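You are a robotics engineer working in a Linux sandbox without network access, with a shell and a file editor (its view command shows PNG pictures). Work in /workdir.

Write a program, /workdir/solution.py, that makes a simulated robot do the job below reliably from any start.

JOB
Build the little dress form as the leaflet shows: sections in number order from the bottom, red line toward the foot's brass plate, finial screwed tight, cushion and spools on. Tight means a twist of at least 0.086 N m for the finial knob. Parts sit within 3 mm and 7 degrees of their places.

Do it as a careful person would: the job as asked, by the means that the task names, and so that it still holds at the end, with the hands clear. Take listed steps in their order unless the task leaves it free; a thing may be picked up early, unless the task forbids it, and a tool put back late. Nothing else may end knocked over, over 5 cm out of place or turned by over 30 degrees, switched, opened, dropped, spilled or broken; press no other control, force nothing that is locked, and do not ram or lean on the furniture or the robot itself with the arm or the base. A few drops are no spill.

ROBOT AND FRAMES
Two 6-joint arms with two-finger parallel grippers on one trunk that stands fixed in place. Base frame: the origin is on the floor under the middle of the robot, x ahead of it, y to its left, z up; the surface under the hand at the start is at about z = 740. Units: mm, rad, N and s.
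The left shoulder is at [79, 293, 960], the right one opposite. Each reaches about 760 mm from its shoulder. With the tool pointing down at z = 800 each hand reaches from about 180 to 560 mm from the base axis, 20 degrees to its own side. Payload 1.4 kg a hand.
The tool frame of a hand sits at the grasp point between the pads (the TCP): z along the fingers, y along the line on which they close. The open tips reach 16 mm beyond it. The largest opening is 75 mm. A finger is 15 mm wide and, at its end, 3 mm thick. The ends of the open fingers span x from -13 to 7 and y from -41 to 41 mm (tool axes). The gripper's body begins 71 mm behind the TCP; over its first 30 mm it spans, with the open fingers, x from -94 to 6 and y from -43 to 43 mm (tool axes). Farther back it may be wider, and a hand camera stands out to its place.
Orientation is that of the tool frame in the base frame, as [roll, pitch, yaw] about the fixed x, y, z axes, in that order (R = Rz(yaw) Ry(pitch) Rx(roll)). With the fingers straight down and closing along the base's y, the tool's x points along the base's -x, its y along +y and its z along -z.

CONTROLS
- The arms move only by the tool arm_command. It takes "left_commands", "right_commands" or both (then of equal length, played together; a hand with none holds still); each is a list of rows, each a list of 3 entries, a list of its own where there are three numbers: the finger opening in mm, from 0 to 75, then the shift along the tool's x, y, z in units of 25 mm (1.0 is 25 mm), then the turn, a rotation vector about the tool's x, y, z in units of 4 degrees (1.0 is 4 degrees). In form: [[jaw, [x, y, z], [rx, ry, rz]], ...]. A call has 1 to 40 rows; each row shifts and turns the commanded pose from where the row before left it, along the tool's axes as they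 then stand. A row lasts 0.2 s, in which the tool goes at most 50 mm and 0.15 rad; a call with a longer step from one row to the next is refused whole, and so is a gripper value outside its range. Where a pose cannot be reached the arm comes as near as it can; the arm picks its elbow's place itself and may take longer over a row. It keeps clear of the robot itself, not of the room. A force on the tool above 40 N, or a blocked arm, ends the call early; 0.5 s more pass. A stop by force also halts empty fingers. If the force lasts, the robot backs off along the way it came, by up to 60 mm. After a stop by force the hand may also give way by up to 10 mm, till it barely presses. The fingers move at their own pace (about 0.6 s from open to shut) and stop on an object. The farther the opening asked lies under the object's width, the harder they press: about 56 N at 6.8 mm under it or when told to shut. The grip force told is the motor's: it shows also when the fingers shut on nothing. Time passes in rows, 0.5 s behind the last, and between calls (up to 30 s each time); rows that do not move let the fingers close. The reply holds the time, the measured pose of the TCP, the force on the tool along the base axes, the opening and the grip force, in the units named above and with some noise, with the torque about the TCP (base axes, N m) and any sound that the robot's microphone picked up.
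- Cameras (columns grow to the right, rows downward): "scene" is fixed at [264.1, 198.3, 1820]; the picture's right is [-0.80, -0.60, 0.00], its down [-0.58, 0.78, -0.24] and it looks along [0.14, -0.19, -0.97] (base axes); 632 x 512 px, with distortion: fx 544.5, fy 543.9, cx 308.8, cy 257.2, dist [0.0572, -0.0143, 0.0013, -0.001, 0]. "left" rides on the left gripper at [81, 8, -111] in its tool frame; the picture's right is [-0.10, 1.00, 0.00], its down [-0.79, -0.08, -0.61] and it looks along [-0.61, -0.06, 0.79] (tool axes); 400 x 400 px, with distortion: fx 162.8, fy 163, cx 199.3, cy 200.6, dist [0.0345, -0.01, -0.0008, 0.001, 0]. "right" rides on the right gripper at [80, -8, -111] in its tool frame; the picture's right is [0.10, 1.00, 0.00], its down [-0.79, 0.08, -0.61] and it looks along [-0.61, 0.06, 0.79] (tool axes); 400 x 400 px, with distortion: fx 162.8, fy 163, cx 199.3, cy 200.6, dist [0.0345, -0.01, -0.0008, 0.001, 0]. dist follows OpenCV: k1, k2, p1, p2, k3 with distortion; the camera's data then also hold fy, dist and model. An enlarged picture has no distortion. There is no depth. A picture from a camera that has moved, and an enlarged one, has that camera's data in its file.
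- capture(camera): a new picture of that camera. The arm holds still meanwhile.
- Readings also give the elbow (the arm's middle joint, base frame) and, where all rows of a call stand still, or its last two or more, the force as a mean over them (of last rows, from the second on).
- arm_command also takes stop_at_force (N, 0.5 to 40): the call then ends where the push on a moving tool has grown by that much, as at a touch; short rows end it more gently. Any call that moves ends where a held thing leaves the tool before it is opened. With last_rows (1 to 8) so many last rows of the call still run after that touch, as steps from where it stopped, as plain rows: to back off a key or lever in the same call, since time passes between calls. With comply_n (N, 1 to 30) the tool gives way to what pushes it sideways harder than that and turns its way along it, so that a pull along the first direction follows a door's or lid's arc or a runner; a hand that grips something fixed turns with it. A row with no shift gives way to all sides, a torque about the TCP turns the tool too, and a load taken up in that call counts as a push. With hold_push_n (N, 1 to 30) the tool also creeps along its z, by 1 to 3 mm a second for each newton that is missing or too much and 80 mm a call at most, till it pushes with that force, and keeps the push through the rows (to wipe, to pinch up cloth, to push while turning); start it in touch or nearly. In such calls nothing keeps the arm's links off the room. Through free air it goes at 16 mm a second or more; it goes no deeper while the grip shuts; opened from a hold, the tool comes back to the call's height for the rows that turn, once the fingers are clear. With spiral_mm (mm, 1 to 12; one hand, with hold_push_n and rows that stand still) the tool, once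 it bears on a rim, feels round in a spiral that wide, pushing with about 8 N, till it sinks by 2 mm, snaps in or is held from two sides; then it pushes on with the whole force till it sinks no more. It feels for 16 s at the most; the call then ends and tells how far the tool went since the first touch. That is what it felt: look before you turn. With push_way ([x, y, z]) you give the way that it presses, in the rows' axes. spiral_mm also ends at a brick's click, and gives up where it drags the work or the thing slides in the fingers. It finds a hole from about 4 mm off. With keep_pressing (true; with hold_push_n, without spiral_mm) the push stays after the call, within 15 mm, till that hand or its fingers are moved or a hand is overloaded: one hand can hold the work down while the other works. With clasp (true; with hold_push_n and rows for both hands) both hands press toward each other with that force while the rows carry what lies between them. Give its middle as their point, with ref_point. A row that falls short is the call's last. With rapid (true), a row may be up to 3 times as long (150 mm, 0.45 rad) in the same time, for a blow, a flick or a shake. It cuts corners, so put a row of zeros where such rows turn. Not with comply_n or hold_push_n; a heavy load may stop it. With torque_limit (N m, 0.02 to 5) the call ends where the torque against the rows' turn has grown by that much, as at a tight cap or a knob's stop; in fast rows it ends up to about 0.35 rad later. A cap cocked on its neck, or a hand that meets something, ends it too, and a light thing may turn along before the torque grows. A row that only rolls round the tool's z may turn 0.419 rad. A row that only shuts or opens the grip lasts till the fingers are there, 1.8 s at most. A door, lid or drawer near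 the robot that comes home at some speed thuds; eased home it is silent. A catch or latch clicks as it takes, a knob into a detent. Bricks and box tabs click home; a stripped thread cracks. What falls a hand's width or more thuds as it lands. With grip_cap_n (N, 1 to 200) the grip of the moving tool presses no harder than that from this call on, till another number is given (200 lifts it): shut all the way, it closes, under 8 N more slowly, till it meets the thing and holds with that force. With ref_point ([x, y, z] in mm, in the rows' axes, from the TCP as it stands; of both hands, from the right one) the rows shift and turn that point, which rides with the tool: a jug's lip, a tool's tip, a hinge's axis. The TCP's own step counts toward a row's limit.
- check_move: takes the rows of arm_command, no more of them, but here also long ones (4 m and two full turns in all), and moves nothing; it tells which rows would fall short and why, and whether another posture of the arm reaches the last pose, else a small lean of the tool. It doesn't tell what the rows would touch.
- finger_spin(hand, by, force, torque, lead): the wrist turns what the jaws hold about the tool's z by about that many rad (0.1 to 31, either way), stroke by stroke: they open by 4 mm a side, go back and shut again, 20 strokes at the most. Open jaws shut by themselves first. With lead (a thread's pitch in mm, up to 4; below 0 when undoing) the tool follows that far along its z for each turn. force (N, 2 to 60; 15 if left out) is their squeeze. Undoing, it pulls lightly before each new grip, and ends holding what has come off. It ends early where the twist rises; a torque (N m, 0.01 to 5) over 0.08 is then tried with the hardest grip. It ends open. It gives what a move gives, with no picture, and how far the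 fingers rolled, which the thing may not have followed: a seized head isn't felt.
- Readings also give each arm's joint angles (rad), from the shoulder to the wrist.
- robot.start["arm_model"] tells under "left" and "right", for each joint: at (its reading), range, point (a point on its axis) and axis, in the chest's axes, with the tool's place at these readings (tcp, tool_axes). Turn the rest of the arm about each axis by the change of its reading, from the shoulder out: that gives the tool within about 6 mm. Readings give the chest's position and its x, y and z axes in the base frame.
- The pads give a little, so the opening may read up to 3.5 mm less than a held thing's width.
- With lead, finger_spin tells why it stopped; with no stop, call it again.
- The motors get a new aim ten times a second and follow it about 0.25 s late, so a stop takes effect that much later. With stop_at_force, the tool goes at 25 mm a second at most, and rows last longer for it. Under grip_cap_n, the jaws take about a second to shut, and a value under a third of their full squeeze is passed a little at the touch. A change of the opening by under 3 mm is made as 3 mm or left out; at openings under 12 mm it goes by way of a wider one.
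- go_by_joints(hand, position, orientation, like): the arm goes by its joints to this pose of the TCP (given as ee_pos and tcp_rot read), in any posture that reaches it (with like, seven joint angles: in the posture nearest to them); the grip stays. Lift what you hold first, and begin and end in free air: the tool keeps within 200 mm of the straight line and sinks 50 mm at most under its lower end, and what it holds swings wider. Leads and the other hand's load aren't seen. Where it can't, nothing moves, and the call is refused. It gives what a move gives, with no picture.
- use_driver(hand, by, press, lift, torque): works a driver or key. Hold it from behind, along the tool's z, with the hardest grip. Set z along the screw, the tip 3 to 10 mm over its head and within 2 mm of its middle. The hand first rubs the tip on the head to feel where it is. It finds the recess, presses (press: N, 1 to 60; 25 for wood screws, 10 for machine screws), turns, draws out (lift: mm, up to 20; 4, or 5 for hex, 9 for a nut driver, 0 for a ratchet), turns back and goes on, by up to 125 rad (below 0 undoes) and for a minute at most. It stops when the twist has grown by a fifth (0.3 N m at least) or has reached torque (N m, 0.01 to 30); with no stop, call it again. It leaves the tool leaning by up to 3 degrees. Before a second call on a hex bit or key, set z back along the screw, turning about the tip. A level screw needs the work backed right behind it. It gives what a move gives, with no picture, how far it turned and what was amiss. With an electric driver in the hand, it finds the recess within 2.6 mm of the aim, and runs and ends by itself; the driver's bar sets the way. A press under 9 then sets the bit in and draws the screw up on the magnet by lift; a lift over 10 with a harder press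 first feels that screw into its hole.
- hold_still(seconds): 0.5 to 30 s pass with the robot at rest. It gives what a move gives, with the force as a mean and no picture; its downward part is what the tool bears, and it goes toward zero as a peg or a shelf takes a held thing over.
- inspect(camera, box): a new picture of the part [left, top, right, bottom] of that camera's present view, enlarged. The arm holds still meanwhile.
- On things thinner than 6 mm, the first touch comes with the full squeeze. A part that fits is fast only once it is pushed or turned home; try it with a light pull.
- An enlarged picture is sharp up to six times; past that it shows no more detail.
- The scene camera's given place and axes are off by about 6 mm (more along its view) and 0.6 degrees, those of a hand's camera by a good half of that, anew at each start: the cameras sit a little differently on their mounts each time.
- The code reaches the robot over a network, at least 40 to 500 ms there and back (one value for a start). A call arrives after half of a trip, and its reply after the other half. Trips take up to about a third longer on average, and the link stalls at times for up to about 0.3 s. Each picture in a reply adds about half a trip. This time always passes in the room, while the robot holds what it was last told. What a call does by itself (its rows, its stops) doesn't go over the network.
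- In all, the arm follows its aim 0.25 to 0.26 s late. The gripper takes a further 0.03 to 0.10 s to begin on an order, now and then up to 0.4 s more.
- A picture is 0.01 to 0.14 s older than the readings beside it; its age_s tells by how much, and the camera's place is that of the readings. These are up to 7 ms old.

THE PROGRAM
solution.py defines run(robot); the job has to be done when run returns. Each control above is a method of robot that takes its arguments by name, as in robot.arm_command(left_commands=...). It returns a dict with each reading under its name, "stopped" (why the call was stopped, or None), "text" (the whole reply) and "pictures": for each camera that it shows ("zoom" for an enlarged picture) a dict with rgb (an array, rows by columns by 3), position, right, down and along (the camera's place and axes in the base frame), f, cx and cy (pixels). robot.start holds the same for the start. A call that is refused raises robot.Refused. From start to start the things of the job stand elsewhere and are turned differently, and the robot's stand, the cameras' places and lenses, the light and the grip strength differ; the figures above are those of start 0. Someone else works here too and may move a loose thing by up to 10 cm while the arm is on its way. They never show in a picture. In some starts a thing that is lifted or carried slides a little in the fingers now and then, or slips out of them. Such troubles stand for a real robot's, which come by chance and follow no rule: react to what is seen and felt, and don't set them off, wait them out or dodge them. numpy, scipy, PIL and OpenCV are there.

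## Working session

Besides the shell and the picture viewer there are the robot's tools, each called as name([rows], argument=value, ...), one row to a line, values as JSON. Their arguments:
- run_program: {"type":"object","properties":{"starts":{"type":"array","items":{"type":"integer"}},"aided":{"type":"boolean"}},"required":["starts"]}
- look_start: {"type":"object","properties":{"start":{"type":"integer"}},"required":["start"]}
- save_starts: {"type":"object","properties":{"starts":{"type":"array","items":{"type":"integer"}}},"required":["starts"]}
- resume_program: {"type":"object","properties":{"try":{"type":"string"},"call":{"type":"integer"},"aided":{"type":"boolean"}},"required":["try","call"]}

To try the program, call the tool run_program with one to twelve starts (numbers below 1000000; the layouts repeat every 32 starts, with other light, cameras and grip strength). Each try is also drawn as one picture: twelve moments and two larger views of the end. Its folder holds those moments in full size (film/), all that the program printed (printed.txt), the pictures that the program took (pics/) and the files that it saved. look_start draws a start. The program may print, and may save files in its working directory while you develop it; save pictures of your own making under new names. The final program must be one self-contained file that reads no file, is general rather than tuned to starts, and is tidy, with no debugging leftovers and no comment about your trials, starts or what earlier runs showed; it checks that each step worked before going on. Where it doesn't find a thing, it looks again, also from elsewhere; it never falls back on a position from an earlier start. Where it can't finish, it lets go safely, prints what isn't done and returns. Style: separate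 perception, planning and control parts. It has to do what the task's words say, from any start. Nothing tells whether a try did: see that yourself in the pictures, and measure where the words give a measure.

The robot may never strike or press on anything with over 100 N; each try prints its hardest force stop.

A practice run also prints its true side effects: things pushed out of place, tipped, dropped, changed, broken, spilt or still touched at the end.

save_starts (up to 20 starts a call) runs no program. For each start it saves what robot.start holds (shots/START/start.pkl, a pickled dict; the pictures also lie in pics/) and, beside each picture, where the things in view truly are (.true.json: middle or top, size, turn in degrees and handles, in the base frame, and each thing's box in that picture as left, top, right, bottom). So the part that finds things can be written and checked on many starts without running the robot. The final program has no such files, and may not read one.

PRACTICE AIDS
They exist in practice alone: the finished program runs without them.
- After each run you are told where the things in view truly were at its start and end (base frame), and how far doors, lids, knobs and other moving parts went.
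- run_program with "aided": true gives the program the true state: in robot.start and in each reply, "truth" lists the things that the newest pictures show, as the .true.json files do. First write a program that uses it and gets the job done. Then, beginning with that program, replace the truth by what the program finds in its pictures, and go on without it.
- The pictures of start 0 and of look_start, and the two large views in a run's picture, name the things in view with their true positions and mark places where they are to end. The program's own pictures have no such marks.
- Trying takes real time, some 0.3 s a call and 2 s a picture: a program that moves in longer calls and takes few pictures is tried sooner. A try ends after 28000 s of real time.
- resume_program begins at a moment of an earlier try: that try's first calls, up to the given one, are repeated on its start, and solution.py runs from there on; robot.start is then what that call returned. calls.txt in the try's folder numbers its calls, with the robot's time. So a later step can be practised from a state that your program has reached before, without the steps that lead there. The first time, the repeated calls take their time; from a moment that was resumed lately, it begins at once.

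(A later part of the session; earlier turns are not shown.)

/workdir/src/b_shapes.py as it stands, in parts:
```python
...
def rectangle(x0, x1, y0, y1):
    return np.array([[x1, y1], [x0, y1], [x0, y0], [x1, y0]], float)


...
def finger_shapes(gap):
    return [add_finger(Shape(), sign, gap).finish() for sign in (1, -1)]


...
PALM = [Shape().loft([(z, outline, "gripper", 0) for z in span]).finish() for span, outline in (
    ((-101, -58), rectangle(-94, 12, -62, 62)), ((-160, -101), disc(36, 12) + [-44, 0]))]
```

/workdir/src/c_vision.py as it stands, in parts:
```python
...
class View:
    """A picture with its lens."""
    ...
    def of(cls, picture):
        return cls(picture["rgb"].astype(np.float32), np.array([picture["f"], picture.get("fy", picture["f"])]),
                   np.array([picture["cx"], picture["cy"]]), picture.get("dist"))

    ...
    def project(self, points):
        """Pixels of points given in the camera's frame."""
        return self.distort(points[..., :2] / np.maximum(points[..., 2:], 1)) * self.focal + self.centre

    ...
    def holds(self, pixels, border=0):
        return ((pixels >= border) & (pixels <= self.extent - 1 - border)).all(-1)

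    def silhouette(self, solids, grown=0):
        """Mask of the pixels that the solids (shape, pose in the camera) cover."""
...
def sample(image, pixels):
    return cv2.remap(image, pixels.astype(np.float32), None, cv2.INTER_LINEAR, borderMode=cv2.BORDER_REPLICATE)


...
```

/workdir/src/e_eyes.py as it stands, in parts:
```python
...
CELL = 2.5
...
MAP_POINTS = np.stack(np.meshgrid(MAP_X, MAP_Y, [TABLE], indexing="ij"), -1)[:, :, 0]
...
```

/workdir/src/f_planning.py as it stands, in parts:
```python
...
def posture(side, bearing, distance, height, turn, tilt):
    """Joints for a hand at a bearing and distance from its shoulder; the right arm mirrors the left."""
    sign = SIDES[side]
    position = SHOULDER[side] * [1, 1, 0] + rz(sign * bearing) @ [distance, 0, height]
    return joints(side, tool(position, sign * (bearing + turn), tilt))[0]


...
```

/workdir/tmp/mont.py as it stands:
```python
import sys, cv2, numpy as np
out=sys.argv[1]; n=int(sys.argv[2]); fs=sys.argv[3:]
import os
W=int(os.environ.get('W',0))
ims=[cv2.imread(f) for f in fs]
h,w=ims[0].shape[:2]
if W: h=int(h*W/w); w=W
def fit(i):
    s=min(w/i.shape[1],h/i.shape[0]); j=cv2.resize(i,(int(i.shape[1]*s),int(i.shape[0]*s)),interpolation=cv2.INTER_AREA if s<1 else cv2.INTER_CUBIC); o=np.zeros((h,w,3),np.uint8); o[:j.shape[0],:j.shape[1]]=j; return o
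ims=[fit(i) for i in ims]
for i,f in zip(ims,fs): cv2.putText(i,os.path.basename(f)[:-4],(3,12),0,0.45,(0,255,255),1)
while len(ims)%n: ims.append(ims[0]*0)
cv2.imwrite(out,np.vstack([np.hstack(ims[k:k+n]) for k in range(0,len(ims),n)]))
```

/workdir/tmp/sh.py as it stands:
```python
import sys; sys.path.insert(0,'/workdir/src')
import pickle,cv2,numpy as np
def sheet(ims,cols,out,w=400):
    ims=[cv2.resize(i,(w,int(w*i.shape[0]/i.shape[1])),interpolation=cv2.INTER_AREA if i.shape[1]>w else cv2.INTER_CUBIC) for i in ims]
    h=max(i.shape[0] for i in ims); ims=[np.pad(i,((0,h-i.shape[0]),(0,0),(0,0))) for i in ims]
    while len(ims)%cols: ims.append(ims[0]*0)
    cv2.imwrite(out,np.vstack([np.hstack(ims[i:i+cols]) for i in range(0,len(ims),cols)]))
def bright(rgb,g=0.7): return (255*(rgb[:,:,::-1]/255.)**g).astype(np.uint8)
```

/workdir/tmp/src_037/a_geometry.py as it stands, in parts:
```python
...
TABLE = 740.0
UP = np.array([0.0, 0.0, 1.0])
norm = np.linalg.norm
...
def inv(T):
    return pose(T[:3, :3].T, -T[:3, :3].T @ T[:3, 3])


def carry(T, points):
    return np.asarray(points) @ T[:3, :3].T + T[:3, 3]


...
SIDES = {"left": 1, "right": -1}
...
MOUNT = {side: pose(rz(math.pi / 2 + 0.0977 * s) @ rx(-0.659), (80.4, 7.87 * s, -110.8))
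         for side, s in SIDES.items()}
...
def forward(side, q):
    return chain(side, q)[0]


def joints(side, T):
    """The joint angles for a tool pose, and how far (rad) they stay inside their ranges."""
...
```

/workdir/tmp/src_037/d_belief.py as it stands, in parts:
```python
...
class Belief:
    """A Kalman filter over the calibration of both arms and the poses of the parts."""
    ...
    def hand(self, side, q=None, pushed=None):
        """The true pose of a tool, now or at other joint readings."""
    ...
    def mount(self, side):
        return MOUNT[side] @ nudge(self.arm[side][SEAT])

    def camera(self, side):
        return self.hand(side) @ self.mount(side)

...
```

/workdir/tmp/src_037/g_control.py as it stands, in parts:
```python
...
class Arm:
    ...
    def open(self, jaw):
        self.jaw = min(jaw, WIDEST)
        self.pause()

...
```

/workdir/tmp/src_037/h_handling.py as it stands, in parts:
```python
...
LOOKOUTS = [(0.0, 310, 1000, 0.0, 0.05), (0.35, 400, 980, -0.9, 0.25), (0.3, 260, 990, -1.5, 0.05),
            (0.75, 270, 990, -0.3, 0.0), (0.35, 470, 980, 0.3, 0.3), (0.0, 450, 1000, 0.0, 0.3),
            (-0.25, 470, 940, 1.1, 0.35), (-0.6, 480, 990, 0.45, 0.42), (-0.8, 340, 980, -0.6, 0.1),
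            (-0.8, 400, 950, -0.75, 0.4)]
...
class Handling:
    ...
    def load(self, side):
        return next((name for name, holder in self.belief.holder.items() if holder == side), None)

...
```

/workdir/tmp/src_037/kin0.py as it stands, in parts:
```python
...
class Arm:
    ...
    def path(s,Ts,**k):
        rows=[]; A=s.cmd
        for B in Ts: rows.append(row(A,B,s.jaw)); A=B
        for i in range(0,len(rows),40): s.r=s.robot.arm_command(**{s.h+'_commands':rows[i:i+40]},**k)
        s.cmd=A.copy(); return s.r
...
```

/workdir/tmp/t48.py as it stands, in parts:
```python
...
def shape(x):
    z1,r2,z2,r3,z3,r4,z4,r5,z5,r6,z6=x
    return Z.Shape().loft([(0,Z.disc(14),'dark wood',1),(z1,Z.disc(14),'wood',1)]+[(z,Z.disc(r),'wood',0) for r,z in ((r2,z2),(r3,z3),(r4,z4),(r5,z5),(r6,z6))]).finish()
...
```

run_program(starts=[96,97,98,99,100,101,102,103], aided=true)

```text
start 96: the program ran to its end; ended at 894 s after 599 calls; force stops 0; side effects: none; picture: runs/038_start96/film.png
truly, at the start (base frame, mm): iron foot middle [544.0, 72.0, 763.0], turned -90.0 degrees; pin cushion ring middle [523.0, 288.0, 750.0], turned -89.0 degrees; turned pole middle [451.0, 446.0, 786.0], turned 109.0 degrees; hem board middle [398.0, 20.0, 753.0], turned -178.0 degrees; hem section middle [514.0, -302.0, 754.0], turned -16.0 degrees; hip section middle [393.0, 153.0, 754.0], turned -154.0 degrees; seat section middle [400.0, -126.0, 755.0], turned -91.0 degrees; belly section middle [528.0, 429.0, 754.0], turned 45.0 degrees; waist section middle [370.0, -339.0, 754.0], turned 126.0 degrees; rib section middle [411.0, 285.0, 754.0], turned -62.0 degrees; bust section middle [666.0, -321.0, 754.0], turned 105.0 degrees; shoulder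 section middle [494.0, -173.0, 763.0], turned 70.0 degrees; neck piece middle [331.0, -183.0, 749.0], turned -70.0 degrees; short thread spool middle [404.0, -207.0, 756.0], turned -54.0 degrees; short thread spool middle [632.0, -236.0, 756.0], turned -86.0 degrees; finial knob middle [635.0, -25.0, 754.0], turned -107.0 degrees
truly, at the end (base frame, mm): iron foot middle [342.0, -6.0, 763.0], turned -91.0 degrees; pin cushion ring middle [343.0, -7.0, 762.0], turned -168.0 degrees; turned pole middle [377.0, 109.0, 767.0], turned 0.0 degrees; hem board middle [473.0, -427.0, 753.0], turned -177.0 degrees; hem section middle [497.0, -303.0, 755.0], turned -80.0 degrees; hip section middle [393.0, 153.0, 754.0], turned -154.0 degrees; seat section middle [373.0, -466.0, 755.0], turned 153.0 degrees; belly section middle [528.0, 429.0, 754.0], turned 45.0 degrees; waist section middle [370.0, -339.0, 754.0], turned 126.0 degrees; rib section middle [411.0, 285.0, 754.0], turned -62.0 degrees; bust section middle [578.0, -384.0, 754.0], turned 131.0 degrees; shoulder section middle [538.0, -185.0, 763.0], turned 153.0 degrees; neck piece middle [331.0, -183.0, 749.0], turned -70.0 degrees; short thread spool middle [343.0, 56.0, 768.0], turned -6.0 degrees; short thread spool middle [341.0, -69.0, 768.0], turned -36.0 degrees; finial knob middle [635.0, -25.0, 754.0], turned -107.0 degrees
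Setback: injected drop
Setback: injected drop
Setback: can't find: pole
Setback: can't find: pole
Setback: given up
Not finished: not on the form: pole, hem board, section 1, section 2, section 3, section 4, section 5, section 6, section 7, shoulder, neck, finial.

start 97: the program ran to its end; ended at 1485 s after 859 calls; force stops 0; side effects: none; picture: runs/038_start97/film.png
truly, at the start (base frame, mm): iron foot middle [609.0, -149.0, 763.0], turned -173.0 degrees; pin cushion ring middle [666.0, 395.0, 750.0], turned -152.0 degrees; turned pole middle [309.0, 117.0, 786.0], turned 61.0 degrees; hem board middle [391.0, 45.0, 753.0], turned 49.0 degrees; hem section middle [485.0, -311.0, 754.0], turned -156.0 degrees; hip section middle [384.0, 262.0, 754.0], turned 8.0 degrees; seat section middle [308.0, -133.0, 754.0], turned 125.0 degrees; belly section middle [589.0, 114.0, 754.0], turned -83.0 degrees; waist section middle [305.0, -264.0, 754.0], turned 180.0 degrees; rib section middle [365.0, 391.0, 754.0], turned 29.0 degrees; bust section middle [427.0, -146.0, 754.0], turned -118.0 degrees; shoulder section middle [551.0, 8.0, 763.0], turned -107.0 degrees; neck piece middle [580.0, 242.0, 749.0], turned 171.0 degrees; short thread spool middle [718.0, -345.0, 756.0], turned -53.0 degrees; short thread spool middle [351.0, -348.0, 756.0], turned -46.0 degrees; finial knob middle [397.0, -51.0, 754.0], turned 73.0 degrees
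truly, at the end (base frame, mm): iron foot middle [344.0, -2.0, 763.0], turned -90.0 degrees; pin cushion ring middle [344.0, 0.0, 762.0], turned 135.0 degrees; hem board middle [345.0, -2.0, 847.0], turned -93.0 degrees; hem section middle [345.0, -2.0, 866.0], turned -93.0 degrees; hip section middle [345.0, -2.0, 887.0], turned -93.0 degrees; seat section middle [344.0, -2.0, 908.0], turned -93.0 degrees; belly section middle [343.0, -2.0, 929.0], turned -94.0 degrees; rib section middle [338.0, -2.0, 971.0], turned -96.0 degrees; bust section middle [338.0, -2.0, 992.0], turned -97.0 degrees; shoulder section middle [342.0, -3.0, 1022.0], turned -98.0 degrees; neck piece middle [342.0, -2.0, 1028.0], turned 28.0 degrees; short thread spool middle [344.0, 60.0, 768.0], turned 14.0 degrees; finial knob middle [343.0, -3.0, 1057.0], turned 33.0 degrees; pearl middle [388.0, 547.0, 750.0], turned -90.0 degrees; short diamond point middle [398.0, 660.0, 788.0], turned -90.0 degrees; pearl middle [463.0, 555.0, 750.0], turned -90.0 degrees
Setback: stopped in row 7 (right hand): the held thing left the tool; the commanded pose is now the measured one
Setback: the cushion won't go on
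Setback: injected drop
Setback: the yellow spool isn't where it was
Setback: stopped in row 8 (left hand): the held thing left the tool; the commanded pose is now the measured one
Setback: the section 2 isn't in the hand as it should be
Setback: injected drop
Setback: injected drop
Not finished: the finial isn't tight.

start 98: the program ran to its end; ended at 888 s after 573 calls; force stops 0; side effects: form board on the floor; picture: runs/038_start98/film.png
truly, at the start (base frame, mm): iron foot middle [502.0, 49.0, 763.0], turned -92.0 degrees; pin cushion ring middle [592.0, 213.0, 750.0], turned -11.0 degrees; turned pole middle [693.0, 352.0, 786.0], turned -66.0 degrees; hem board middle [363.0, 18.0, 753.0], turned -152.0 degrees; hem section middle [444.0, -265.0, 754.0], turned 130.0 degrees; hip section middle [322.0, 343.0, 754.0], turned -48.0 degrees; seat section middle [338.0, -155.0, 754.0], turned 174.0 degrees; belly section middle [623.0, 90.0, 754.0], turned 70.0 degrees; waist section middle [312.0, -351.0, 754.0], turned 151.0 degrees; rib section middle [556.0, 418.0, 755.0], turned 70.0 degrees; bust section middle [622.0, -190.0, 754.0], turned -89.0 degrees; shoulder section middle [431.0, 277.0, 763.0], turned 110.0 degrees; neck piece middle [390.0, -86.0, 749.0], turned -100.0 degrees; short thread spool middle [551.0, -252.0, 756.0], turned 49.0 degrees; short thread spool middle [737.0, -183.0, 756.0], turned -64.0 degrees; finial knob middle [350.0, -243.0, 754.0], turned -60.0 degrees
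truly, at the end (base frame, mm): iron foot middle [348.0, -7.0, 763.0], turned -91.0 degrees; pin cushion ring middle [348.0, -6.0, 762.0], turned -161.0 degrees; turned pole middle [348.0, -7.0, 800.0], turned 179.0 degrees; hem board middle [197.0, -276.0, 13.0], turned -95.0 degrees; hem section middle [444.0, -265.0, 754.0], turned 130.0 degrees; hip section middle [322.0, 343.0, 754.0], turned -48.0 degrees; seat section middle [338.0, -155.0, 754.0], turned 174.0 degrees; belly section middle [426.0, 415.0, 755.0], turned 38.0 degrees; waist section middle [312.0, -351.0, 754.0], turned 151.0 degrees; rib section middle [556.0, 418.0, 755.0], turned 70.0 degrees; bust section middle [561.0, -143.0, 754.0], turned -122.0 degrees; shoulder section middle [431.0, 277.0, 763.0], turned 110.0 degrees; neck piece middle [523.0, -346.0, 749.0], turned -139.0 degrees; short thread spool middle [349.0, 55.0, 768.0], turned 89.0 degrees; short thread spool middle [348.0, -69.0, 768.0], turned -4.0 degrees; finial knob middle [350.0, -243.0, 754.0], turned -60.0 degrees
Setback: the blue spool isn't where it was
Setback: injected drop
Setback: injected drop
Setback: the fingers didn't close on the hem board
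Setback: the hem board isn't where it was
Setback: the hem board isn't where it was
Setback: can't find: hem board
Setback: no hand can take the hem board
Setback: no hand can take the hem board
Setback: no hand can take the hem board
Setback: no hand can take the hem board
Not finished: not on the form: hem board, section 1, section 2, section 3, section 4, section 5, section 6, section 7, shoulder, neck, finial.

start 99: the program ran to its end; ended at 766 s after 543 calls; force stops 0; side effects: form blue spool is still touched; picture: runs/038_start99/film.png
truly, at the start (base frame, mm): iron foot middle [473.0, -121.0, 763.0], turned -87.0 degrees; pin cushion ring middle [590.0, -11.0, 750.0], turned -105.0 degrees; turned pole middle [739.0, 58.0, 786.0], turned -126.0 degrees; hem board middle [403.0, -332.0, 753.0], turned 91.0 degrees; hem section middle [366.0, -479.0, 754.0], turned -23.0 degrees; hip section middle [311.0, 114.0, 754.0], turned -38.0 degrees; seat section middle [334.0, -80.0, 755.0], turned 131.0 degrees; belly section middle [710.0, 131.0, 754.0], turned -136.0 degrees; waist section middle [750.0, -506.0, 754.0], turned 40.0 degrees; rib section middle [477.0, 243.0, 754.0], turned -160.0 degrees; bust section middle [321.0, -269.0, 754.0], turned 82.0 degrees; shoulder section middle [473.0, 70.0, 763.0], turned -38.0 degrees; neck piece middle [591.0, -153.0, 749.0], turned -49.0 degrees; short thread spool middle [475.0, -415.0, 756.0], turned -46.0 degrees; short thread spool middle [524.0, -502.0, 756.0], turned -40.0 degrees; finial knob middle [603.0, -307.0, 754.0], turned -12.0 degrees
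truly, at the end (base frame, mm): iron foot middle [353.0, 24.0, 763.0], turned -90.0 degrees; pin cushion ring middle [590.0, -11.0, 750.0], turned -105.0 degrees; turned pole middle [393.0, 277.0, 786.0], turned -146.0 degrees; hem board middle [403.0, -332.0, 753.0], turned 91.0 degrees; hem section middle [347.0, -461.0, 755.0], turned 71.0 degrees; hip section middle [510.0, -287.0, 754.0], turned 161.0 degrees; seat section middle [347.0, -602.0, 755.0], turned 74.0 degrees; belly section middle [573.0, 215.0, 755.0], turned -70.0 degrees; waist section middle [570.0, -403.0, 755.0], turned 129.0 degrees; rib section middle [478.0, 256.0, 755.0], turned 74.0 degrees; bust section middle [351.0, -237.0, 754.0], turned 171.0 degrees; shoulder section middle [473.0, 70.0, 763.0], turned -38.0 degrees; neck piece middle [591.0, -153.0, 749.0], turned -49.0 degrees; short thread spool middle [105.0, 44.0, 154.0], turned 113.0 degrees; short thread spool middle [524.0, -502.0, 756.0], turned -40.0 degrees; finial knob middle [603.0, -307.0, 754.0], turned -12.0 degrees
Setback: injected drop
Setback: can't find: blue spool
Setback: can't find: blue spool
Setback: given up
Not finished: not on the form: blue spool, cushion, yellow spool, pole, hem board, section 1, section 2, section 3, section 4, section 5, section 6, section 7, shoulder, neck, finial.

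start 100: the program ran to its end; ended at 1169 s after 647 calls; force stops 0; side effects: none; picture: runs/038_start100/film.png
truly, at the start (base frame, mm): iron foot middle [496.0, -53.0, 763.0], turned -90.0 degrees; pin cushion ring middle [607.0, 116.0, 750.0], turned 28.0 degrees; turned pole middle [281.0, 185.0, 786.0], turned 132.0 degrees; hem board middle [360.0, -90.0, 753.0], turned 150.0 degrees; hem section middle [318.0, -449.0, 754.0], turned -45.0 degrees; hip section middle [272.0, 112.0, 754.0], turned -10.0 degrees; seat section middle [341.0, -322.0, 755.0], turned 10.0 degrees; belly section middle [426.0, 251.0, 754.0], turned -43.0 degrees; waist section middle [263.0, -53.0, 754.0], turned -100.0 degrees; rib section middle [311.0, 263.0, 754.0], turned -80.0 degrees; bust section middle [451.0, -262.0, 754.0], turned -125.0 degrees; shoulder section middle [497.0, 105.0, 763.0], turned -40.0 degrees; neck piece middle [631.0, -250.0, 749.0], turned 51.0 degrees; short thread spool middle [438.0, -373.0, 756.0], turned -44.0 degrees; short thread spool middle [569.0, -437.0, 756.0], turned 176.0 degrees; finial knob middle [330.0, -237.0, 754.0], turned -110.0 degrees
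truly, at the end (base frame, mm): iron foot middle [347.0, -2.0, 763.0], turned -90.0 degrees; pin cushion ring middle [346.0, -1.0, 762.0], turned -48.0 degrees; turned pole middle [281.0, 185.0, 786.0], turned 132.0 degrees; hem board middle [458.0, -484.0, 753.0], turned 156.0 degrees; hem section middle [322.0, -463.0, 754.0], turned -132.0 degrees; hip section middle [440.0, 362.0, 754.0], turned 48.0 degrees; seat section middle [340.0, -342.0, 755.0], turned -108.0 degrees; belly section middle [426.0, 251.0, 754.0], turned -43.0 degrees; waist section middle [563.0, 339.0, 755.0], turned 44.0 degrees; rib section middle [311.0, 263.0, 754.0], turned -80.0 degrees; bust section middle [451.0, -262.0, 754.0], turned -125.0 degrees; shoulder section middle [497.0, 105.0, 763.0], turned -40.0 degrees; neck piece middle [631.0, -250.0, 749.0], turned 51.0 degrees; short thread spool middle [348.0, 60.0, 768.0], turned 33.0 degrees; short thread spool middle [531.0, -220.0, 755.0], turned 49.0 degrees; finial knob middle [330.0, -237.0, 754.0], turned -110.0 degrees
Setback: injected drop
Setback: injected drop
Setback: injected drop
Not finished: not on the form: yellow spool, pole, hem board, section 1, section 2, section 3, section 4, section 5, section 6, section 7, shoulder, neck, finial.

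start 101: the program ran to its end; ended at 1742 s after 804 calls; force stops 0; side effects: none; picture: runs/038_start101/film.png
truly, at the start (base frame, mm): iron foot middle [500.0, -123.0, 763.0], turned -90.0 degrees; pin cushion ring middle [573.0, 22.0, 750.0], turned 150.0 degrees; turned pole middle [473.0, 283.0, 786.0], turned -158.0 degrees; hem board middle [352.0, -123.0, 753.0], turned -101.0 degrees; hem section middle [454.0, -504.0, 754.0], turned 16.0 degrees; hip section middle [347.0, 39.0, 754.0], turned 131.0 degrees; seat section middle [341.0, -309.0, 754.0], turned 146.0 degrees; belly section middle [438.0, 173.0, 754.0], turned 15.0 degrees; waist section middle [353.0, -510.0, 755.0], turned -105.0 degrees; rib section middle [331.0, 193.0, 754.0], turned 51.0 degrees; bust section middle [440.0, -315.0, 754.0], turned -90.0 degrees; shoulder section middle [463.0, 58.0, 763.0], turned -121.0 degrees; neck piece middle [597.0, -167.0, 749.0], turned 170.0 degrees; short thread spool middle [621.0, -98.0, 756.0], turned -53.0 degrees; short thread spool middle [514.0, -289.0, 756.0], turned 150.0 degrees; finial knob middle [659.0, -434.0, 754.0], turned -129.0 degrees
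truly, at the end (base frame, mm): iron foot middle [345.0, 3.0, 763.0], turned -89.0 degrees; pin cushion ring middle [345.0, 2.0, 762.0], turned -169.0 degrees; turned pole middle [345.0, 3.0, 800.0], turned 90.0 degrees; hem board middle [346.0, 3.0, 847.0], turned -92.0 degrees; hem section middle [346.0, 3.0, 866.0], turned -92.0 degrees; hip section middle [346.0, 3.0, 887.0], turned -92.0 degrees; seat section middle [346.0, 3.0, 908.0], turned -93.0 degrees; belly section middle [344.0, 2.0, 929.0], turned -94.0 degrees; waist section middle [343.0, 3.0, 950.0], turned -95.0 degrees; rib section middle [339.0, 3.0, 971.0], turned -96.0 degrees; bust section middle [339.0, 2.0, 992.0], turned -98.0 degrees; shoulder section middle [343.0, 2.0, 1022.0], turned -99.0 degrees; neck piece middle [344.0, 1.0, 1028.0], turned -145.0 degrees; short thread spool middle [344.0, 64.0, 768.0], turned 10.0 degrees; short thread spool middle [345.0, -59.0, 768.0], turned -176.0 degrees; finial knob middle [344.0, 2.0, 1057.0], turned -18.0 degrees
Setback: injected drop
Setback: stopped in row 6 (left hand): the held thing left the tool; the commanded pose is now the measured one
Setback: the section 2 isn't in the hand as it should be
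Setback: injected drop
Setback: stopped in row 1 (left hand): the held thing left the tool; the commanded pose is now the measured one
Setback: injected drop
Setback: injected drop
Not finished: the finial isn't tight.

start 102: the program ran to its end; ended at 1376 s after 764 calls; force stops 0; side effects: none; picture: runs/038_start102/film.png
truly, at the start (base frame, mm): iron foot middle [484.0, 47.0, 763.0], turned -82.0 degrees; pin cushion ring middle [456.0, 192.0, 750.0], turned -105.0 degrees; turned pole middle [487.0, 324.0, 786.0], turned -176.0 degrees; hem board middle [357.0, -8.0, 753.0], turned -111.0 degrees; hem section middle [560.0, -379.0, 754.0], turned -111.0 degrees; hip section middle [321.0, 162.0, 754.0], turned -115.0 degrees; seat section middle [369.0, -105.0, 754.0], turned 174.0 degrees; belly section middle [393.0, 452.0, 754.0], turned -155.0 degrees; waist section middle [407.0, -291.0, 755.0], turned -44.0 degrees; rib section middle [325.0, 305.0, 754.0], turned -131.0 degrees; bust section middle [497.0, -110.0, 754.0], turned -75.0 degrees; shoulder section middle [622.0, 129.0, 763.0], turned -110.0 degrees; neck piece middle [463.0, -195.0, 749.0], turned -109.0 degrees; short thread spool middle [609.0, 34.0, 756.0], turned -61.0 degrees; short thread spool middle [677.0, -73.0, 756.0], turned 60.0 degrees; finial knob middle [647.0, -196.0, 754.0], turned -114.0 degrees
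truly, at the end (base frame, mm): iron foot middle [346.0, -5.0, 763.0], turned -90.0 degrees; pin cushion ring middle [346.0, -4.0, 762.0], turned 94.0 degrees; hem board middle [347.0, -5.0, 847.0], turned -96.0 degrees; hem section middle [347.0, -5.0, 866.0], turned -96.0 degrees; hip section middle [347.0, -5.0, 887.0], turned -95.0 degrees; seat section middle [347.0, -5.0, 908.0], turned -97.0 degrees; belly section middle [345.0, -6.0, 929.0], turned -98.0 degrees; waist section middle [344.0, -6.0, 950.0], turned -99.0 degrees; rib section middle [340.0, -5.0, 971.0], turned -100.0 degrees; bust section middle [341.0, -5.0, 992.0], turned -101.0 degrees; shoulder section middle [344.0, -6.0, 1022.0], turned -102.0 degrees; neck piece middle [346.0, -7.0, 1028.0], turned -93.0 degrees; short thread spool middle [346.0, 58.0, 768.0], turned -78.0 degrees; finial knob middle [345.0, -7.0, 1057.0], turned -103.0 degrees; pearl middle [463.0, 555.0, 750.0], turned -90.0 degrees; pearl middle [538.0, 539.0, 750.0], turned -90.0 degrees
Setback: injected drop
Setback: injected drop
Setback: injected drop
Setback: the section 1 isn't where it was
Setback: injected drop
Setback: injected drop
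Not finished: the finial isn't tight.

start 103: the program ran to its end; ended at 450 s after 344 calls; force stops 0; side effects: none; picture: runs/038_start103/film.png
truly, at the start (base frame, mm): iron foot middle [658.0, -201.0, 763.0], turned -6.0 degrees; pin cushion ring middle [381.0, 43.0, 750.0], turned -92.0 degrees; turned pole middle [472.0, 154.0, 786.0], turned 101.0 degrees; hem board middle [400.0, -234.0, 753.0], turned 89.0 degrees; hem section middle [505.0, -400.0, 755.0], turned 1.0 degrees; hip section middle [407.0, 301.0, 754.0], turned -43.0 degrees; seat section middle [515.0, -68.0, 754.0], turned 84.0 degrees; belly section middle [641.0, 49.0, 754.0], turned 175.0 degrees; waist section middle [386.0, -355.0, 754.0], turned 120.0 degrees; rib section middle [375.0, 169.0, 754.0], turned -66.0 degrees; bust section middle [494.0, -237.0, 754.0], turned -176.0 degrees; shoulder section middle [696.0, -51.0, 763.0], turned -168.0 degrees; neck piece middle [668.0, -304.0, 749.0], turned 85.0 degrees; short thread spool middle [760.0, -429.0, 756.0], turned 45.0 degrees; short thread spool middle [347.0, -459.0, 756.0], turned -121.0 degrees; finial knob middle [371.0, -32.0, 754.0], turned 7.0 degrees
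truly, at the end (base frame, mm): iron foot middle [658.0, -201.0, 763.0], turned -6.0 degrees; pin cushion ring middle [381.0, 43.0, 750.0], turned -92.0 degrees; turned pole middle [472.0, 154.0, 786.0], turned 101.0 degrees; hem board middle [400.0, -234.0, 753.0], turned 89.0 degrees; hem section middle [505.0, -400.0, 755.0], turned 1.0 degrees; hip section middle [407.0, 301.0, 754.0], turned -43.0 degrees; seat section middle [515.0, -68.0, 754.0], turned 84.0 degrees; belly section middle [641.0, 49.0, 754.0], turned 175.0 degrees; waist section middle [386.0, -355.0, 754.0], turned 120.0 degrees; rib section middle [375.0, 169.0, 754.0], turned -66.0 degrees; bust section middle [494.0, -237.0, 754.0], turned -176.0 degrees; shoulder section middle [696.0, -51.0, 763.0], turned -168.0 degrees; neck piece middle [668.0, -304.0, 749.0], turned 85.0 degrees; short thread spool middle [760.0, -429.0, 756.0], turned 45.0 degrees; short thread spool middle [347.0, -459.0, 756.0], turned -121.0 degrees; finial knob middle [371.0, -32.0, 754.0], turned 7.0 degrees
Setback: can't find: blue spool
Setback: can't find: blue spool
Setback: given up
Not finished: not on the form: foot, blue spool, cushion, yellow spool, pole, hem board, section 1, section 2, section 3, section 4, section 5, section 6, section 7, shoulder, neck, finial.
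```

```bash
cd /workdir; for s in 96 98 99 100 103; do echo "== $s"; grep -h "FOUND\|STATE\|DROP\|SETBACK\|CRASH\|hunt\|=====" runs/038_start$s/log.txt | grep -v "make_handy" | cut -c1-200 | head -48; done
```

```text
== 96
[c115 p61 t125] ===== stage hem board 
[c135 p68 t169] ===== stage section 3 
[c155 p75 t208] ===== place_foot foot 
[c246 p103 t380] ===== add blue spool 
[c272 p113 t433] ===== add cushion 
[c305 p125 t507] ===== add yellow spool 
[c327 p129 t551] DROP yellow spool d 121 [ 432.5 -151.6  830.5] 
[c330 p129 t557] SETBACK injected drop 
[c331 p129 t558] DROPPED yellow spool 
[c333 p131 t558] ===== add yellow spool 
[c358 p140 t608] ===== add pole 
[c372 p144 t633] DROP pole d 97 [380.1  90.5 836.8] 
[c375 p144 t638] SETBACK injected drop 
[c376 p144 t639] DROPPED pole 
[c379 p147 t639] ===== find pole 
[c379 p147 t639] STATE pole [([377.0, 109.0, 767.0], 0.0, 60)] 
[c483 p204 t760] SETBACK can't find: pole 
[c486 p206 t762] ===== find pole 
[c486 p206 t762] STATE pole [([377.0, 109.0, 767.0], 0.0, 60)] 
[c591 p264 t884] SETBACK can't find: pole 
[c594 p266 t886] ===== find pole 
[c594 p266 t886] STATE pole [([377.0, 109.0, 767.0], 0.0, 60)] 
[c594 p266 t886] SETBACK given up 
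[c597 p268 t888] ===== find pole 
== 98
[c108 p53 t116] ===== stage hem board 
[c129 p60 t157] ===== stage neck 
[c148 p67 t188] ===== place_foot foot 
[c222 p88 t321] ===== add blue spool 
[c225 p89 t329] SETBACK the blue spool isn't where it was 
[c227 p90 t331] ===== find blue spool 
[c227 p90 t331] STATE blue spool [([610.0, -255.0, 756.0], 52.0, 0), ([737.0, -183.0, 756.0], -64.0, 0)] 
[c231 p92 t335] FOUND blue spool [([610.0, -255.0, 756.0], 52.0, 0), ([737.0, -183.0, 756.0], -64.0, 0)] [ 608.7 -248.7  756. ] 0.01 
[c231 p92 t335] ===== add blue spool 
[c262 p103 t397] ===== add cushion 
[c279 p107 t435] DROP cushion d 112 [445.   48.4 829.2] 
[c282 p107 t443] SETBACK injected drop 
[c283 p107 t444] DROPPED cushion 
[c285 p109 t444] ===== add cushion 
[c312 p119 t509] ===== add yellow spool 
[c347 p129 t578] ===== add pole 
[c380 p138 t643] ===== add hem board 
[c394 p142 t671] DROP hem board d 73 [316.  -72.1 897.8] 
[c397 p142 t679] SETBACK injected drop 
[c398 p142 t680] DROPPED hem board 
[c400 p144 t680] ===== find hem board 
[c400 p144 t680] STATE hem board [([197.0, -276.0, 13.0], -95.0, 0)] 
[c409 p149 t688] hunt hem board 0.68 q=0.68 n=75 px=0.58 0.34 4.88 
[c409 p149 t688] FOUND hem board [([197.0, -276.0, 13.0], -95.0, 0)] [234.8  11.5 772.8] 82.36 
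[c409 p149 t688] ===== stage hem board 
[c417 p152 t705] SETBACK the fingers didn't close on the hem board 
[c420 p153 t708] ===== stage hem board 
[c423 p154 t713] SETBACK the hem board isn't where it was 
[c426 p156 t714] ===== find hem board 
[c426 p156 t714] STATE hem board [([197.0, -276.0, 13.0], -95.0, 0)] 
[c435 p161 t722] hunt hem board 0.88 q=0.88 n=80 px=0.64 0.30 -2.01 
[c435 p161 t722] FOUND hem board [([197.0, -276.0, 13.0], -95.0, 0)] [234.6  56.2 775.3] 82.59 
[c435 p161 t722] ===== stage hem board 
[c438 p162 t729] SETBACK the hem board isn't where it was 
[c442 p164 t732] ===== find hem board 
[c442 p164 t732] STATE hem board [([197.0, -276.0, 13.0], -95.0, 0)] 
[c447 p167 t737] hunt hem board 0.73 q=0.73 n=74 px=0.65 0.37 -31.28 
[c526 p204 t836] hunt hem board 0.72 q=0.72 n=123 px=0.62 0.47 -32.38 
[c538 p210 t852] SETBACK can't find: hem board 
[c541 p212 t854] ===== find hem board 
[c541 p212 t854] STATE hem board [([197.0, -276.0, 13.0], -95.0, 0)] 
[c563 p226 t876] hunt hem board 0.71 q=0.71 n=144 px=0.38 0.39 11.89 
[c563 p226 t876] FOUND hem board [([197.0, -276.0, 13.0], -95.0, 0)] [477.5 616.9 777.7] 49.54 
[c563 p226 t876] ===== stage hem board 
[c563 p226 t876] SETBACK no hand can take the hem board 
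[c565 p227 t878] ===== stage hem board 
[c565 p227 t878] SETBACK no hand can take the hem board 
[c567 p228 t880] ===== stage hem board 
== 99
[c114 p59 t120] ===== stage section 2 
[c135 p66 t171] ===== stage section 3 
[c154 p73 t206] ===== place_foot foot 
[c337 p129 t525] ===== add blue spool 
[c349 p133 t548] DROP blue spool d 61 [338.6  31.3 828.7] 
[c352 p133 t554] SETBACK injected drop 
[c353 p133 t555] DROPPED blue spool 
[c357 p136 t556] ===== find blue spool 
[c357 p136 t556] STATE blue spool [([105.0, 44.0, 154.0], 113.0, 90), ([524.0, -502.0, 756.0], -40.0, 0)] 
[c445 p181 t658] SETBACK can't find: blue spool 
[c448 p183 t660] ===== find blue spool 
[c448 p183 t660] STATE blue spool [([105.0, 44.0, 154.0], 113.0, 90), ([524.0, -502.0, 756.0], -40.0, 0)] 
[c535 p228 t756] SETBACK can't find: blue spool 
[c538 p230 t758] ===== find blue spool 
[c538 p230 t758] STATE blue spool [([105.0, 44.0, 154.0], 113.0, 90), ([524.0, -502.0, 756.0], -40.0, 0)] 
[c538 p230 t758] SETBACK given up 
[c541 p232 t760] ===== find blue spool 
== 100
[c112 p57 t143] ===== stage hem board 
[c131 p64 t184] ===== stage section 2 
[c152 p71 t225] ===== stage section 5 
[c174 p78 t275] ===== place_foot foot 
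[c243 p99 t414] ===== add blue spool 
[c255 p103 t453] DROP blue spool d 21 [360.   46.5 813.3] 
[c258 p103 t459] SETBACK injected drop 
[c259 p103 t460] DROPPED blue spool 
[c261 p105 t460] hunt blue spool 0.81 q=0.81 n=82 px=0.87 0.81 0.21 
[c261 p105 t460] ===== add blue spool 
[c293 p117 t534] ===== add cushion 
[c307 p121 t566] DROP cushion d 61 [408.6  11.1 804.4] 
[c310 p121 t574] SETBACK injected drop 
[c311 p121 t575] DROPPED cushion 
[c313 p123 t575] hunt cushion 0.89 q=0.89 n=233 px=0.32 0.53 -0.17 
[c313 p123 t575] ===== add cushion 
[c341 p133 t639] ===== add yellow spool 
[c357 p137 t673] DROP yellow spool d 75 [ 411.1 -103.3  835.1] 
[c360 p137 t679] SETBACK injected drop 
[c361 p137 t680] DROPPED yellow spool 
[c363 p139 t680] hunt yellow spool 0.96 q=0.96 n=256 px=0.27 0.73 0.80 
[c363 p139 t680] ===== stage yellow spool 
[c384 p146 t728] ===== find yellow spool 
[c384 p146 t728] STATE yellow spool [([348.0, 60.0, 768.0], 33.0, 0), ([541.0, -180.0, 804.0], 171.0, 27)] 
[c404 p157 t753] hunt yellow spool 0.97 q=0.97 n=192 px=0.36 0.76 1.01 
[c404 p157 t753] FOUND yellow spool [([348.0, 60.0, 768.0], 33.0, 0), ([548.0, -182.0, 755.0], -108.0, 90)] [ 547.7 -179.5  755.2] 90.03 
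[c404 p157 t753] ===== stage yellow spool 
[c426 p164 t797] ===== find yellow spool 
[c426 p164 t797] STATE yellow spool [([348.0, 60.0, 768.0], 33.0, 0), ([541.0, -179.0, 805.0], 150.0, 27)] 
[c445 p174 t822] hunt yellow spool 0.97 q=0.97 n=181 px=0.37 0.79 1.11 
[c445 p174 t822] FOUND yellow spool [([348.0, 60.0, 768.0], 33.0, 0), ([536.0, -186.0, 755.0], -132.0, 90)] [ 535.5 -183.3  755.3] 90.00 
[c445 p174 t822] ===== stage yellow spool 
[c467 p181 t865] ===== find yellow spool 
[c467 p181 t865] STATE yellow spool [([348.0, 60.0, 768.0], 33.0, 0), ([553.0, -193.0, 755.0], -122.0, 90)] 
[c486 p191 t889] hunt yellow spool 0.98 q=0.98 n=190 px=0.36 0.82 1.12 
[c486 p191 t889] FOUND yellow spool [([348.0, 60.0, 768.0], 33.0, 0), ([553.0, -193.0, 755.0], -122.0, 90)] [ 552.5 -190.8  755.3] 90.08 
[c486 p191 t889] ===== stage yellow spool 
[c507 p199 t929] hunt yellow spool 0.96 q=0.96 n=219 px=0.32 0.83 -0.09 
[c507 p199 t929] ===== stage yellow spool 
[c533 p206 t980] ===== find yellow spool 
[c533 p206 t980] STATE yellow spool [([348.0, 60.0, 768.0], 33.0, 0), ([543.0, -180.0, 808.0], -74.0, 26)] 
[c542 p211 t990] hunt yellow spool 0.96 q=0.96 n=204 px=0.41 0.82 0.24 
[c542 p211 t990] FOUND yellow spool [([348.0, 60.0, 768.0], 33.0, 0), ([504.0, -150.0, 755.0], -114.0, 90)] [ 503.1 -147.7  754.7] 90.34 
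[c542 p211 t990] ===== stage yellow spool 
[c563 p218 t1030] ===== find yellow spool 
[c563 p218 t1030] STATE yellow spool [([348.0, 60.0, 768.0], 33.0, 0), ([541.0, -179.0, 805.0], -43.0, 27)] 
[c582 p228 t1054] hunt yellow spool 0.98 q=0.98 n=189 px=0.36 0.82 1.30 
[c582 p228 t1054] FOUND yellow spool [([348.0, 60.0, 768.0], 33.0, 0), ([548.0, -187.0, 755.0], 56.0, 90)] [ 547.8 -184.9  755.4] 90.03 
== 103
[c132 p78 t159] ===== find blue spool 
[c132 p78 t159] STATE blue spool [([760.0, -429.0, 756.0], 45.0, 0), ([347.0, -459.0, 756.0], -121.0, 0)] 
[c232 p128 t300] SETBACK can't find: blue spool 
[c234 p129 t302] ===== find blue spool 
[c234 p129 t302] STATE blue spool [([760.0, -429.0, 756.0], 45.0, 0), ([347.0, -459.0, 756.0], -121.0, 0)] 
[c338 p183 t440] SETBACK can't find: blue spool 
[c340 p184 t442] ===== find blue spool 
[c340 p184 t442] STATE blue spool [([760.0, -429.0, 756.0], 45.0, 0), ([347.0, -459.0, 756.0], -121.0, 0)] 
[c340 p184 t442] SETBACK given up 
[c342 p185 t444] ===== find blue spool 
```

```bash
cd /workdir; grep -A1 "spot \[ *7[4-7][0-9].* -4[1-4]" runs/038_start103/log.txt | cut -c1-200 | head -30; grep -n "blue spool" runs/038_start103/log.txt | head -20 | cut -c1-200; echo; grep "blue spool" runs/029_start71/log.txt | head -8 | cut -c1-200; grep "blue spool" runs/024_start7/log.txt | head -4 | cut -c1-200
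```

```text
124:[c84 p54 t92] identify yellow spool 0.85 r0.00 | blue spool 0.57 r0.00 | neck 0.18 r0.00 
212:[c132 p78 t159] MISSING blue spool [760.0, -429.0, 756.0] 
214:[c132 p78 t159] ===== find blue spool 
215:[c132 p78 t159] STATE blue spool [([760.0, -429.0, 756.0], 45.0, 0), ([347.0, -459.0, 756.0], -121.0, 0)] 
401:[c232 p128 t300] SETBACK can't find: blue spool 
410:[c234 p129 t302] ===== find blue spool 
411:[c234 p129 t302] STATE blue spool [([760.0, -429.0, 756.0], 45.0, 0), ([347.0, -459.0, 756.0], -121.0, 0)] 
606:[c338 p183 t440] SETBACK can't find: blue spool 
611:[c340 p184 t442] ===== find blue spool 
612:[c340 p184 t442] STATE blue spool [([760.0, -429.0, 756.0], 45.0, 0), ([347.0, -459.0, 756.0], -121.0, 0)] 
618:[c342 p185 t444] ===== find blue spool 

[c71 p57 t60] identify [ 345.  -467.5  750. ] 14.414303 yellow spool 0.83 r1.00 | blue spool 0.60 r0.70 | neck 0.16 r0.70 
[c87 p69 t77] identify [ 775.  -432.5  750. ] 15.063197 blue spool 0.93 r1.00 
[c91 p71 t84] measure blue spool q=0.52 n=13 px=3.25 True 1.37  chi=1
[c93 p72 t88] measure blue spool q=0.72 n=28 px=2.74 True 1.40  chi=1grep: runs/029_start71/log.txt: No such file or directory
```

```bash
cd /workdir; cat tmp/showstr.py | head -40; grep "spot" runs/038_start103/log.txt | cut -c1-100 | awk '$5+0>700 || $6+0>700 || /\[7/' | head -40
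```

```text
import sys,pickle,glob,cv2,numpy as np
sys.path.insert(0,'tmp')
from sh import sheet
run=sys.argv[1]; pat=sys.argv[2]; a,b=int(sys.argv[3]),int(sys.argv[4])
fs=[f for f in sorted(glob.glob(run+'/pics/*.png')) if any(p in f for p in pat.split(',')) and a<=int(f.split('/')[-1].split('_')[0])<=b]
ims=[]
for f in fs:
    im=cv2.imread(f); im=cv2.resize(im,(400,400)); cv2.putText(im,f.split('/')[-1][:-4],(4,18),0,0.6,(0,255,255),2); ims.append(im)
cols=int(sys.argv[5]) if len(sys.argv)>5 else 4
while len(ims)%cols: ims.append(np.zeros_like(ims[0]))
cv2.imwrite('tmp/o.png',np.vstack([np.hstack(ims[i:i+cols]) for i in range(0,len(ims),cols)]))
print(len(fs))
[c93 p61 t100] spot [ 812.5 -270.   750. ] 48.665432 
[c97 p63 t106] spot [ 820. -295.  750.] 56.00192 
[c120 p72 t138] spot [ 822.5 -235.   750. ] 42.715 
[c210 p117 t266] spot [ 825. -240.  750.] 41.95272 
[c211 p118 t266] spot [ 807.5 -282.5  750. ] 41.58894 
[c232 p128 t300] spot [ 822.5 -292.5  750. ] 56.024887 
[c238 p131 t306] spot [ 820.  -292.5  750. ] 53.705017 
[c242 p133 t311] spot [ 817.5 -270.   750. ] 50.980946 
[c267 p145 t343] spot [ 827.5 -237.5  750. ] 41.494354 
```

```bash
cd /workdir; ls runs/038_start103/pics | grep "right.png" | head -30 | tr '\n' ' '; W=400 python3 tmp/mont.py tmp/o.png 4 $(ls runs/038_start103/pics/*right.png | sed -n 2,13p)
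```

```text
000_right.png 098_right.png 108_right.png 114_right.png 119_right.png 124_right.png 128_right.png 134_right.png 139_right.png 146_right.png 152_right.png 220_right.png 223_right.png 230_right.png 235_right.png 240_right.png 248_right.png 252_right.png 257_right.png 261_right.png 266_right.png 269_right.png 272_right.png 276_right.png 281_right.png 284_right.png 291_right.png 297_right.png 301_right.png 309_right.png 
```

View /workdir/tmp/o.png

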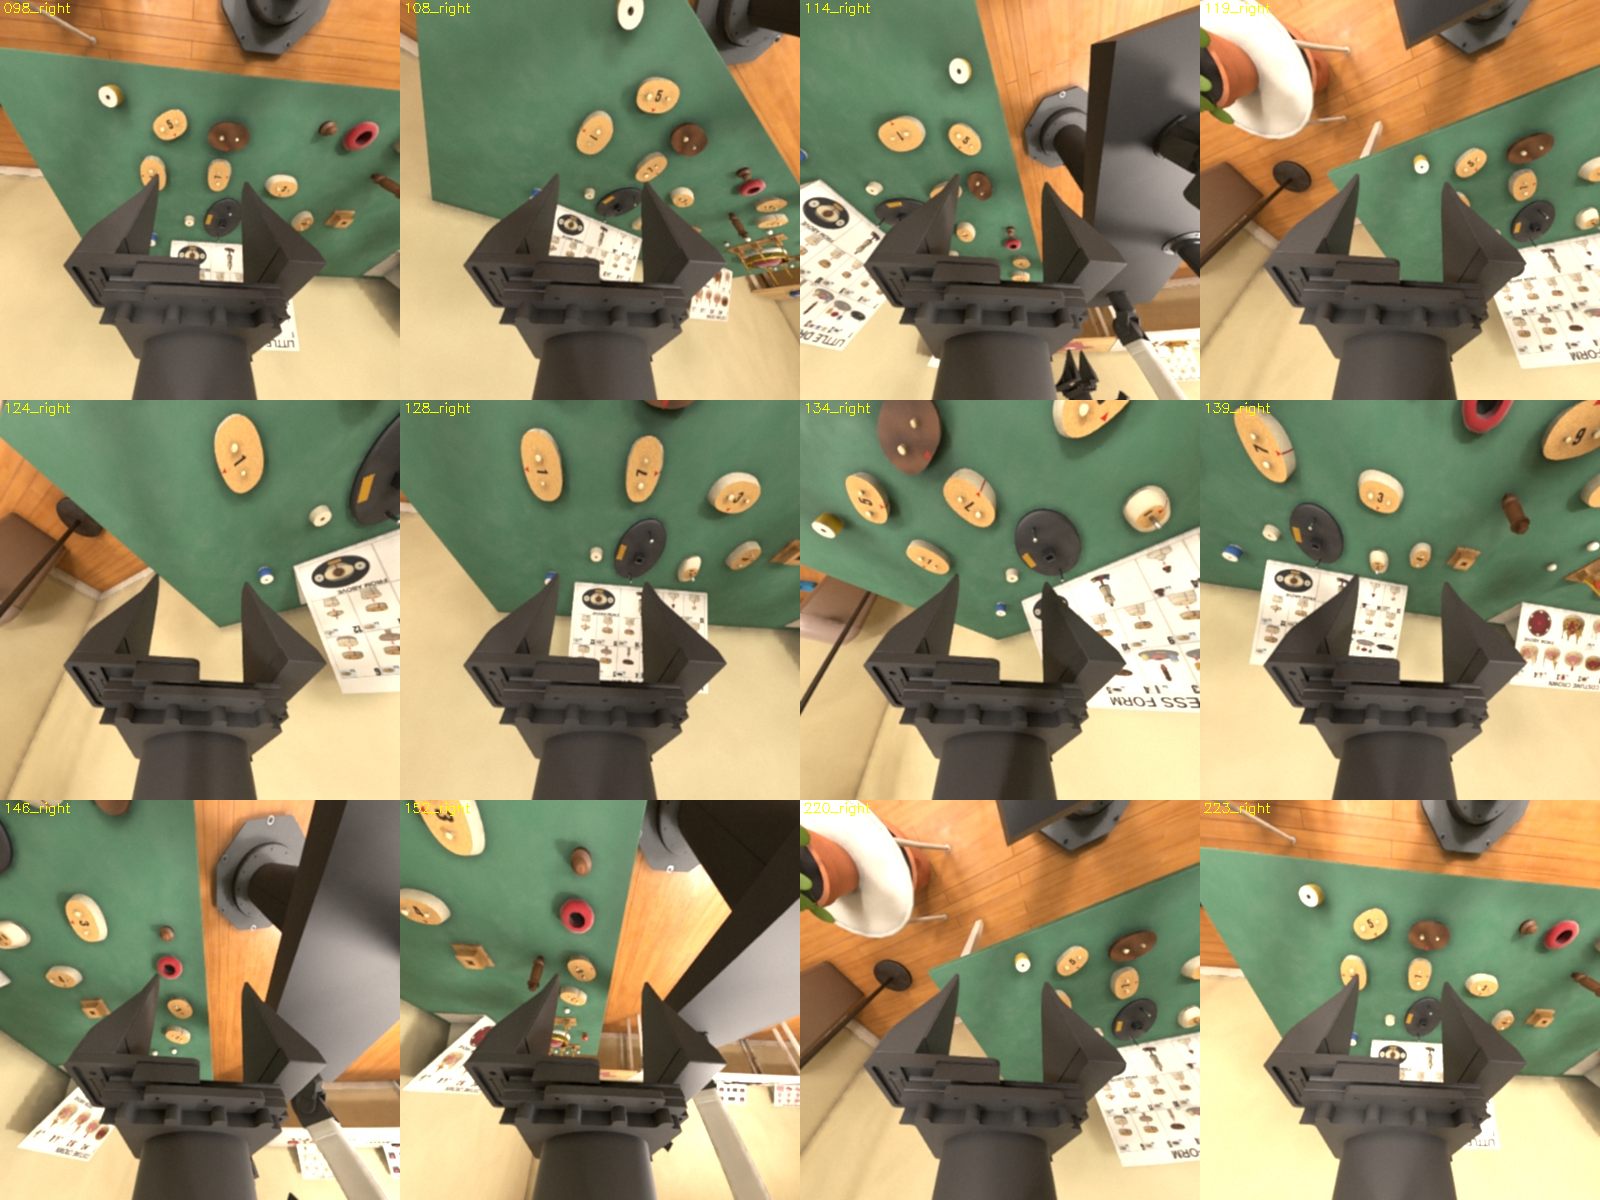

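```bash
cd /workdir; cat > tmp/cover2.py <<'EOF'
import sys,pickle; sys.path.insert(0,'/workdir/src')
from j_job import *
import h_handling
st=pickle.load(open('/workdir/shots/0/start.pkl','rb'))
def shown_map(side,q,B,steep=0.5,reach=38,need=0.97):
    view=View.of(st['pictures'][side]); camera=B.hand(side,q)@B.mount(side)
    T=inv(B.mount(side)); hand=[(s,T) for s in PALM+finger_shapes(75)]
    points=carry(inv(camera),MAP_POINTS+UP*10); pixels=view.project(points)
    h=sample(view.silhouette(hand,4).astype(np.float32),pixels)
    shown=view.holds(pixels,2)&(points[...,2]>30)&(h<0.5)&(camera[2,3]-TABLE>steep*norm(points,axis=2))
    return cv2.blur(shown.astype(np.float32),(int(2*reach/CELL),)*2)>need
def cover(looks,**k):
    B=Belief(); n=np.zeros(MAP_POINTS.shape[:2])
    for side in SIDES:
        for l in looks: n+=shown_map(side,posture(side,*l),B,**k)
    return n
def draw(ns):
    ims=[]
    for n in ns:
        col=np.array([(0,0,200),(0,140,255),(0,255,255),(0,200,0),(0,120,0),(0,80,0)],np.uint8)[np.minimum(n,5).astype(int)]
        cv2.rectangle(col,(int((-600+800)/CELL),int((240-100)/CELL)),(int((520+800)/CELL),int((780-100)/CELL)),(255,255,255),1)
        ims.append(col[::-1,::-1])
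    cv2.imwrite('/workdir/tmp/o.png',cv2.resize(np.vstack(ims),None,fx=1.5,fy=1.5,interpolation=0))
if __name__=='__main__':
    draw([cover(LOOKOUTS),cover(LOOKOUTS,steep=0.42,reach=28)])
    for l in LOOKOUTS:
        q=posture('left',*l); print(l,(forward('left',q)@MOUNT['left'])[:3,3].round(),joints('left',forward('left',q))[1].round(2))
EOF
python3 tmp/cover2.py
```

```text
(0.0, 310, 1000, 0.0, 0.05) [ 284.  308. 1107.] 0.14
(0.35, 400, 980, -0.9, 0.25) [ 350.  499. 1067.] 0.25
(0.3, 260, 990, -1.5, 0.05) [ 285.  460. 1097.] 0.18
(0.75, 270, 990, -0.3, 0.0) [ 182.  456. 1101.] 0.17
(0.35, 470, 980, 0.3, 0.3) [ 410.  401. 1062.] 0.21
(0.0, 450, 1000, 0.0, 0.3) [ 400.  308. 1082.] 0.22
(-0.25, 470, 940, 1.1, 0.35) [ 435.  104. 1017.] 0.23
(-0.6, 480, 990, 0.45, 0.42) [ 340.   54. 1058.] 0.34
(-0.8, 340, 980, -0.6, 0.1) [ 289.  147. 1082.] 0.24
(-0.8, 400, 950, -0.75, 0.4) [ 344.  130. 1021.] 0.56
```

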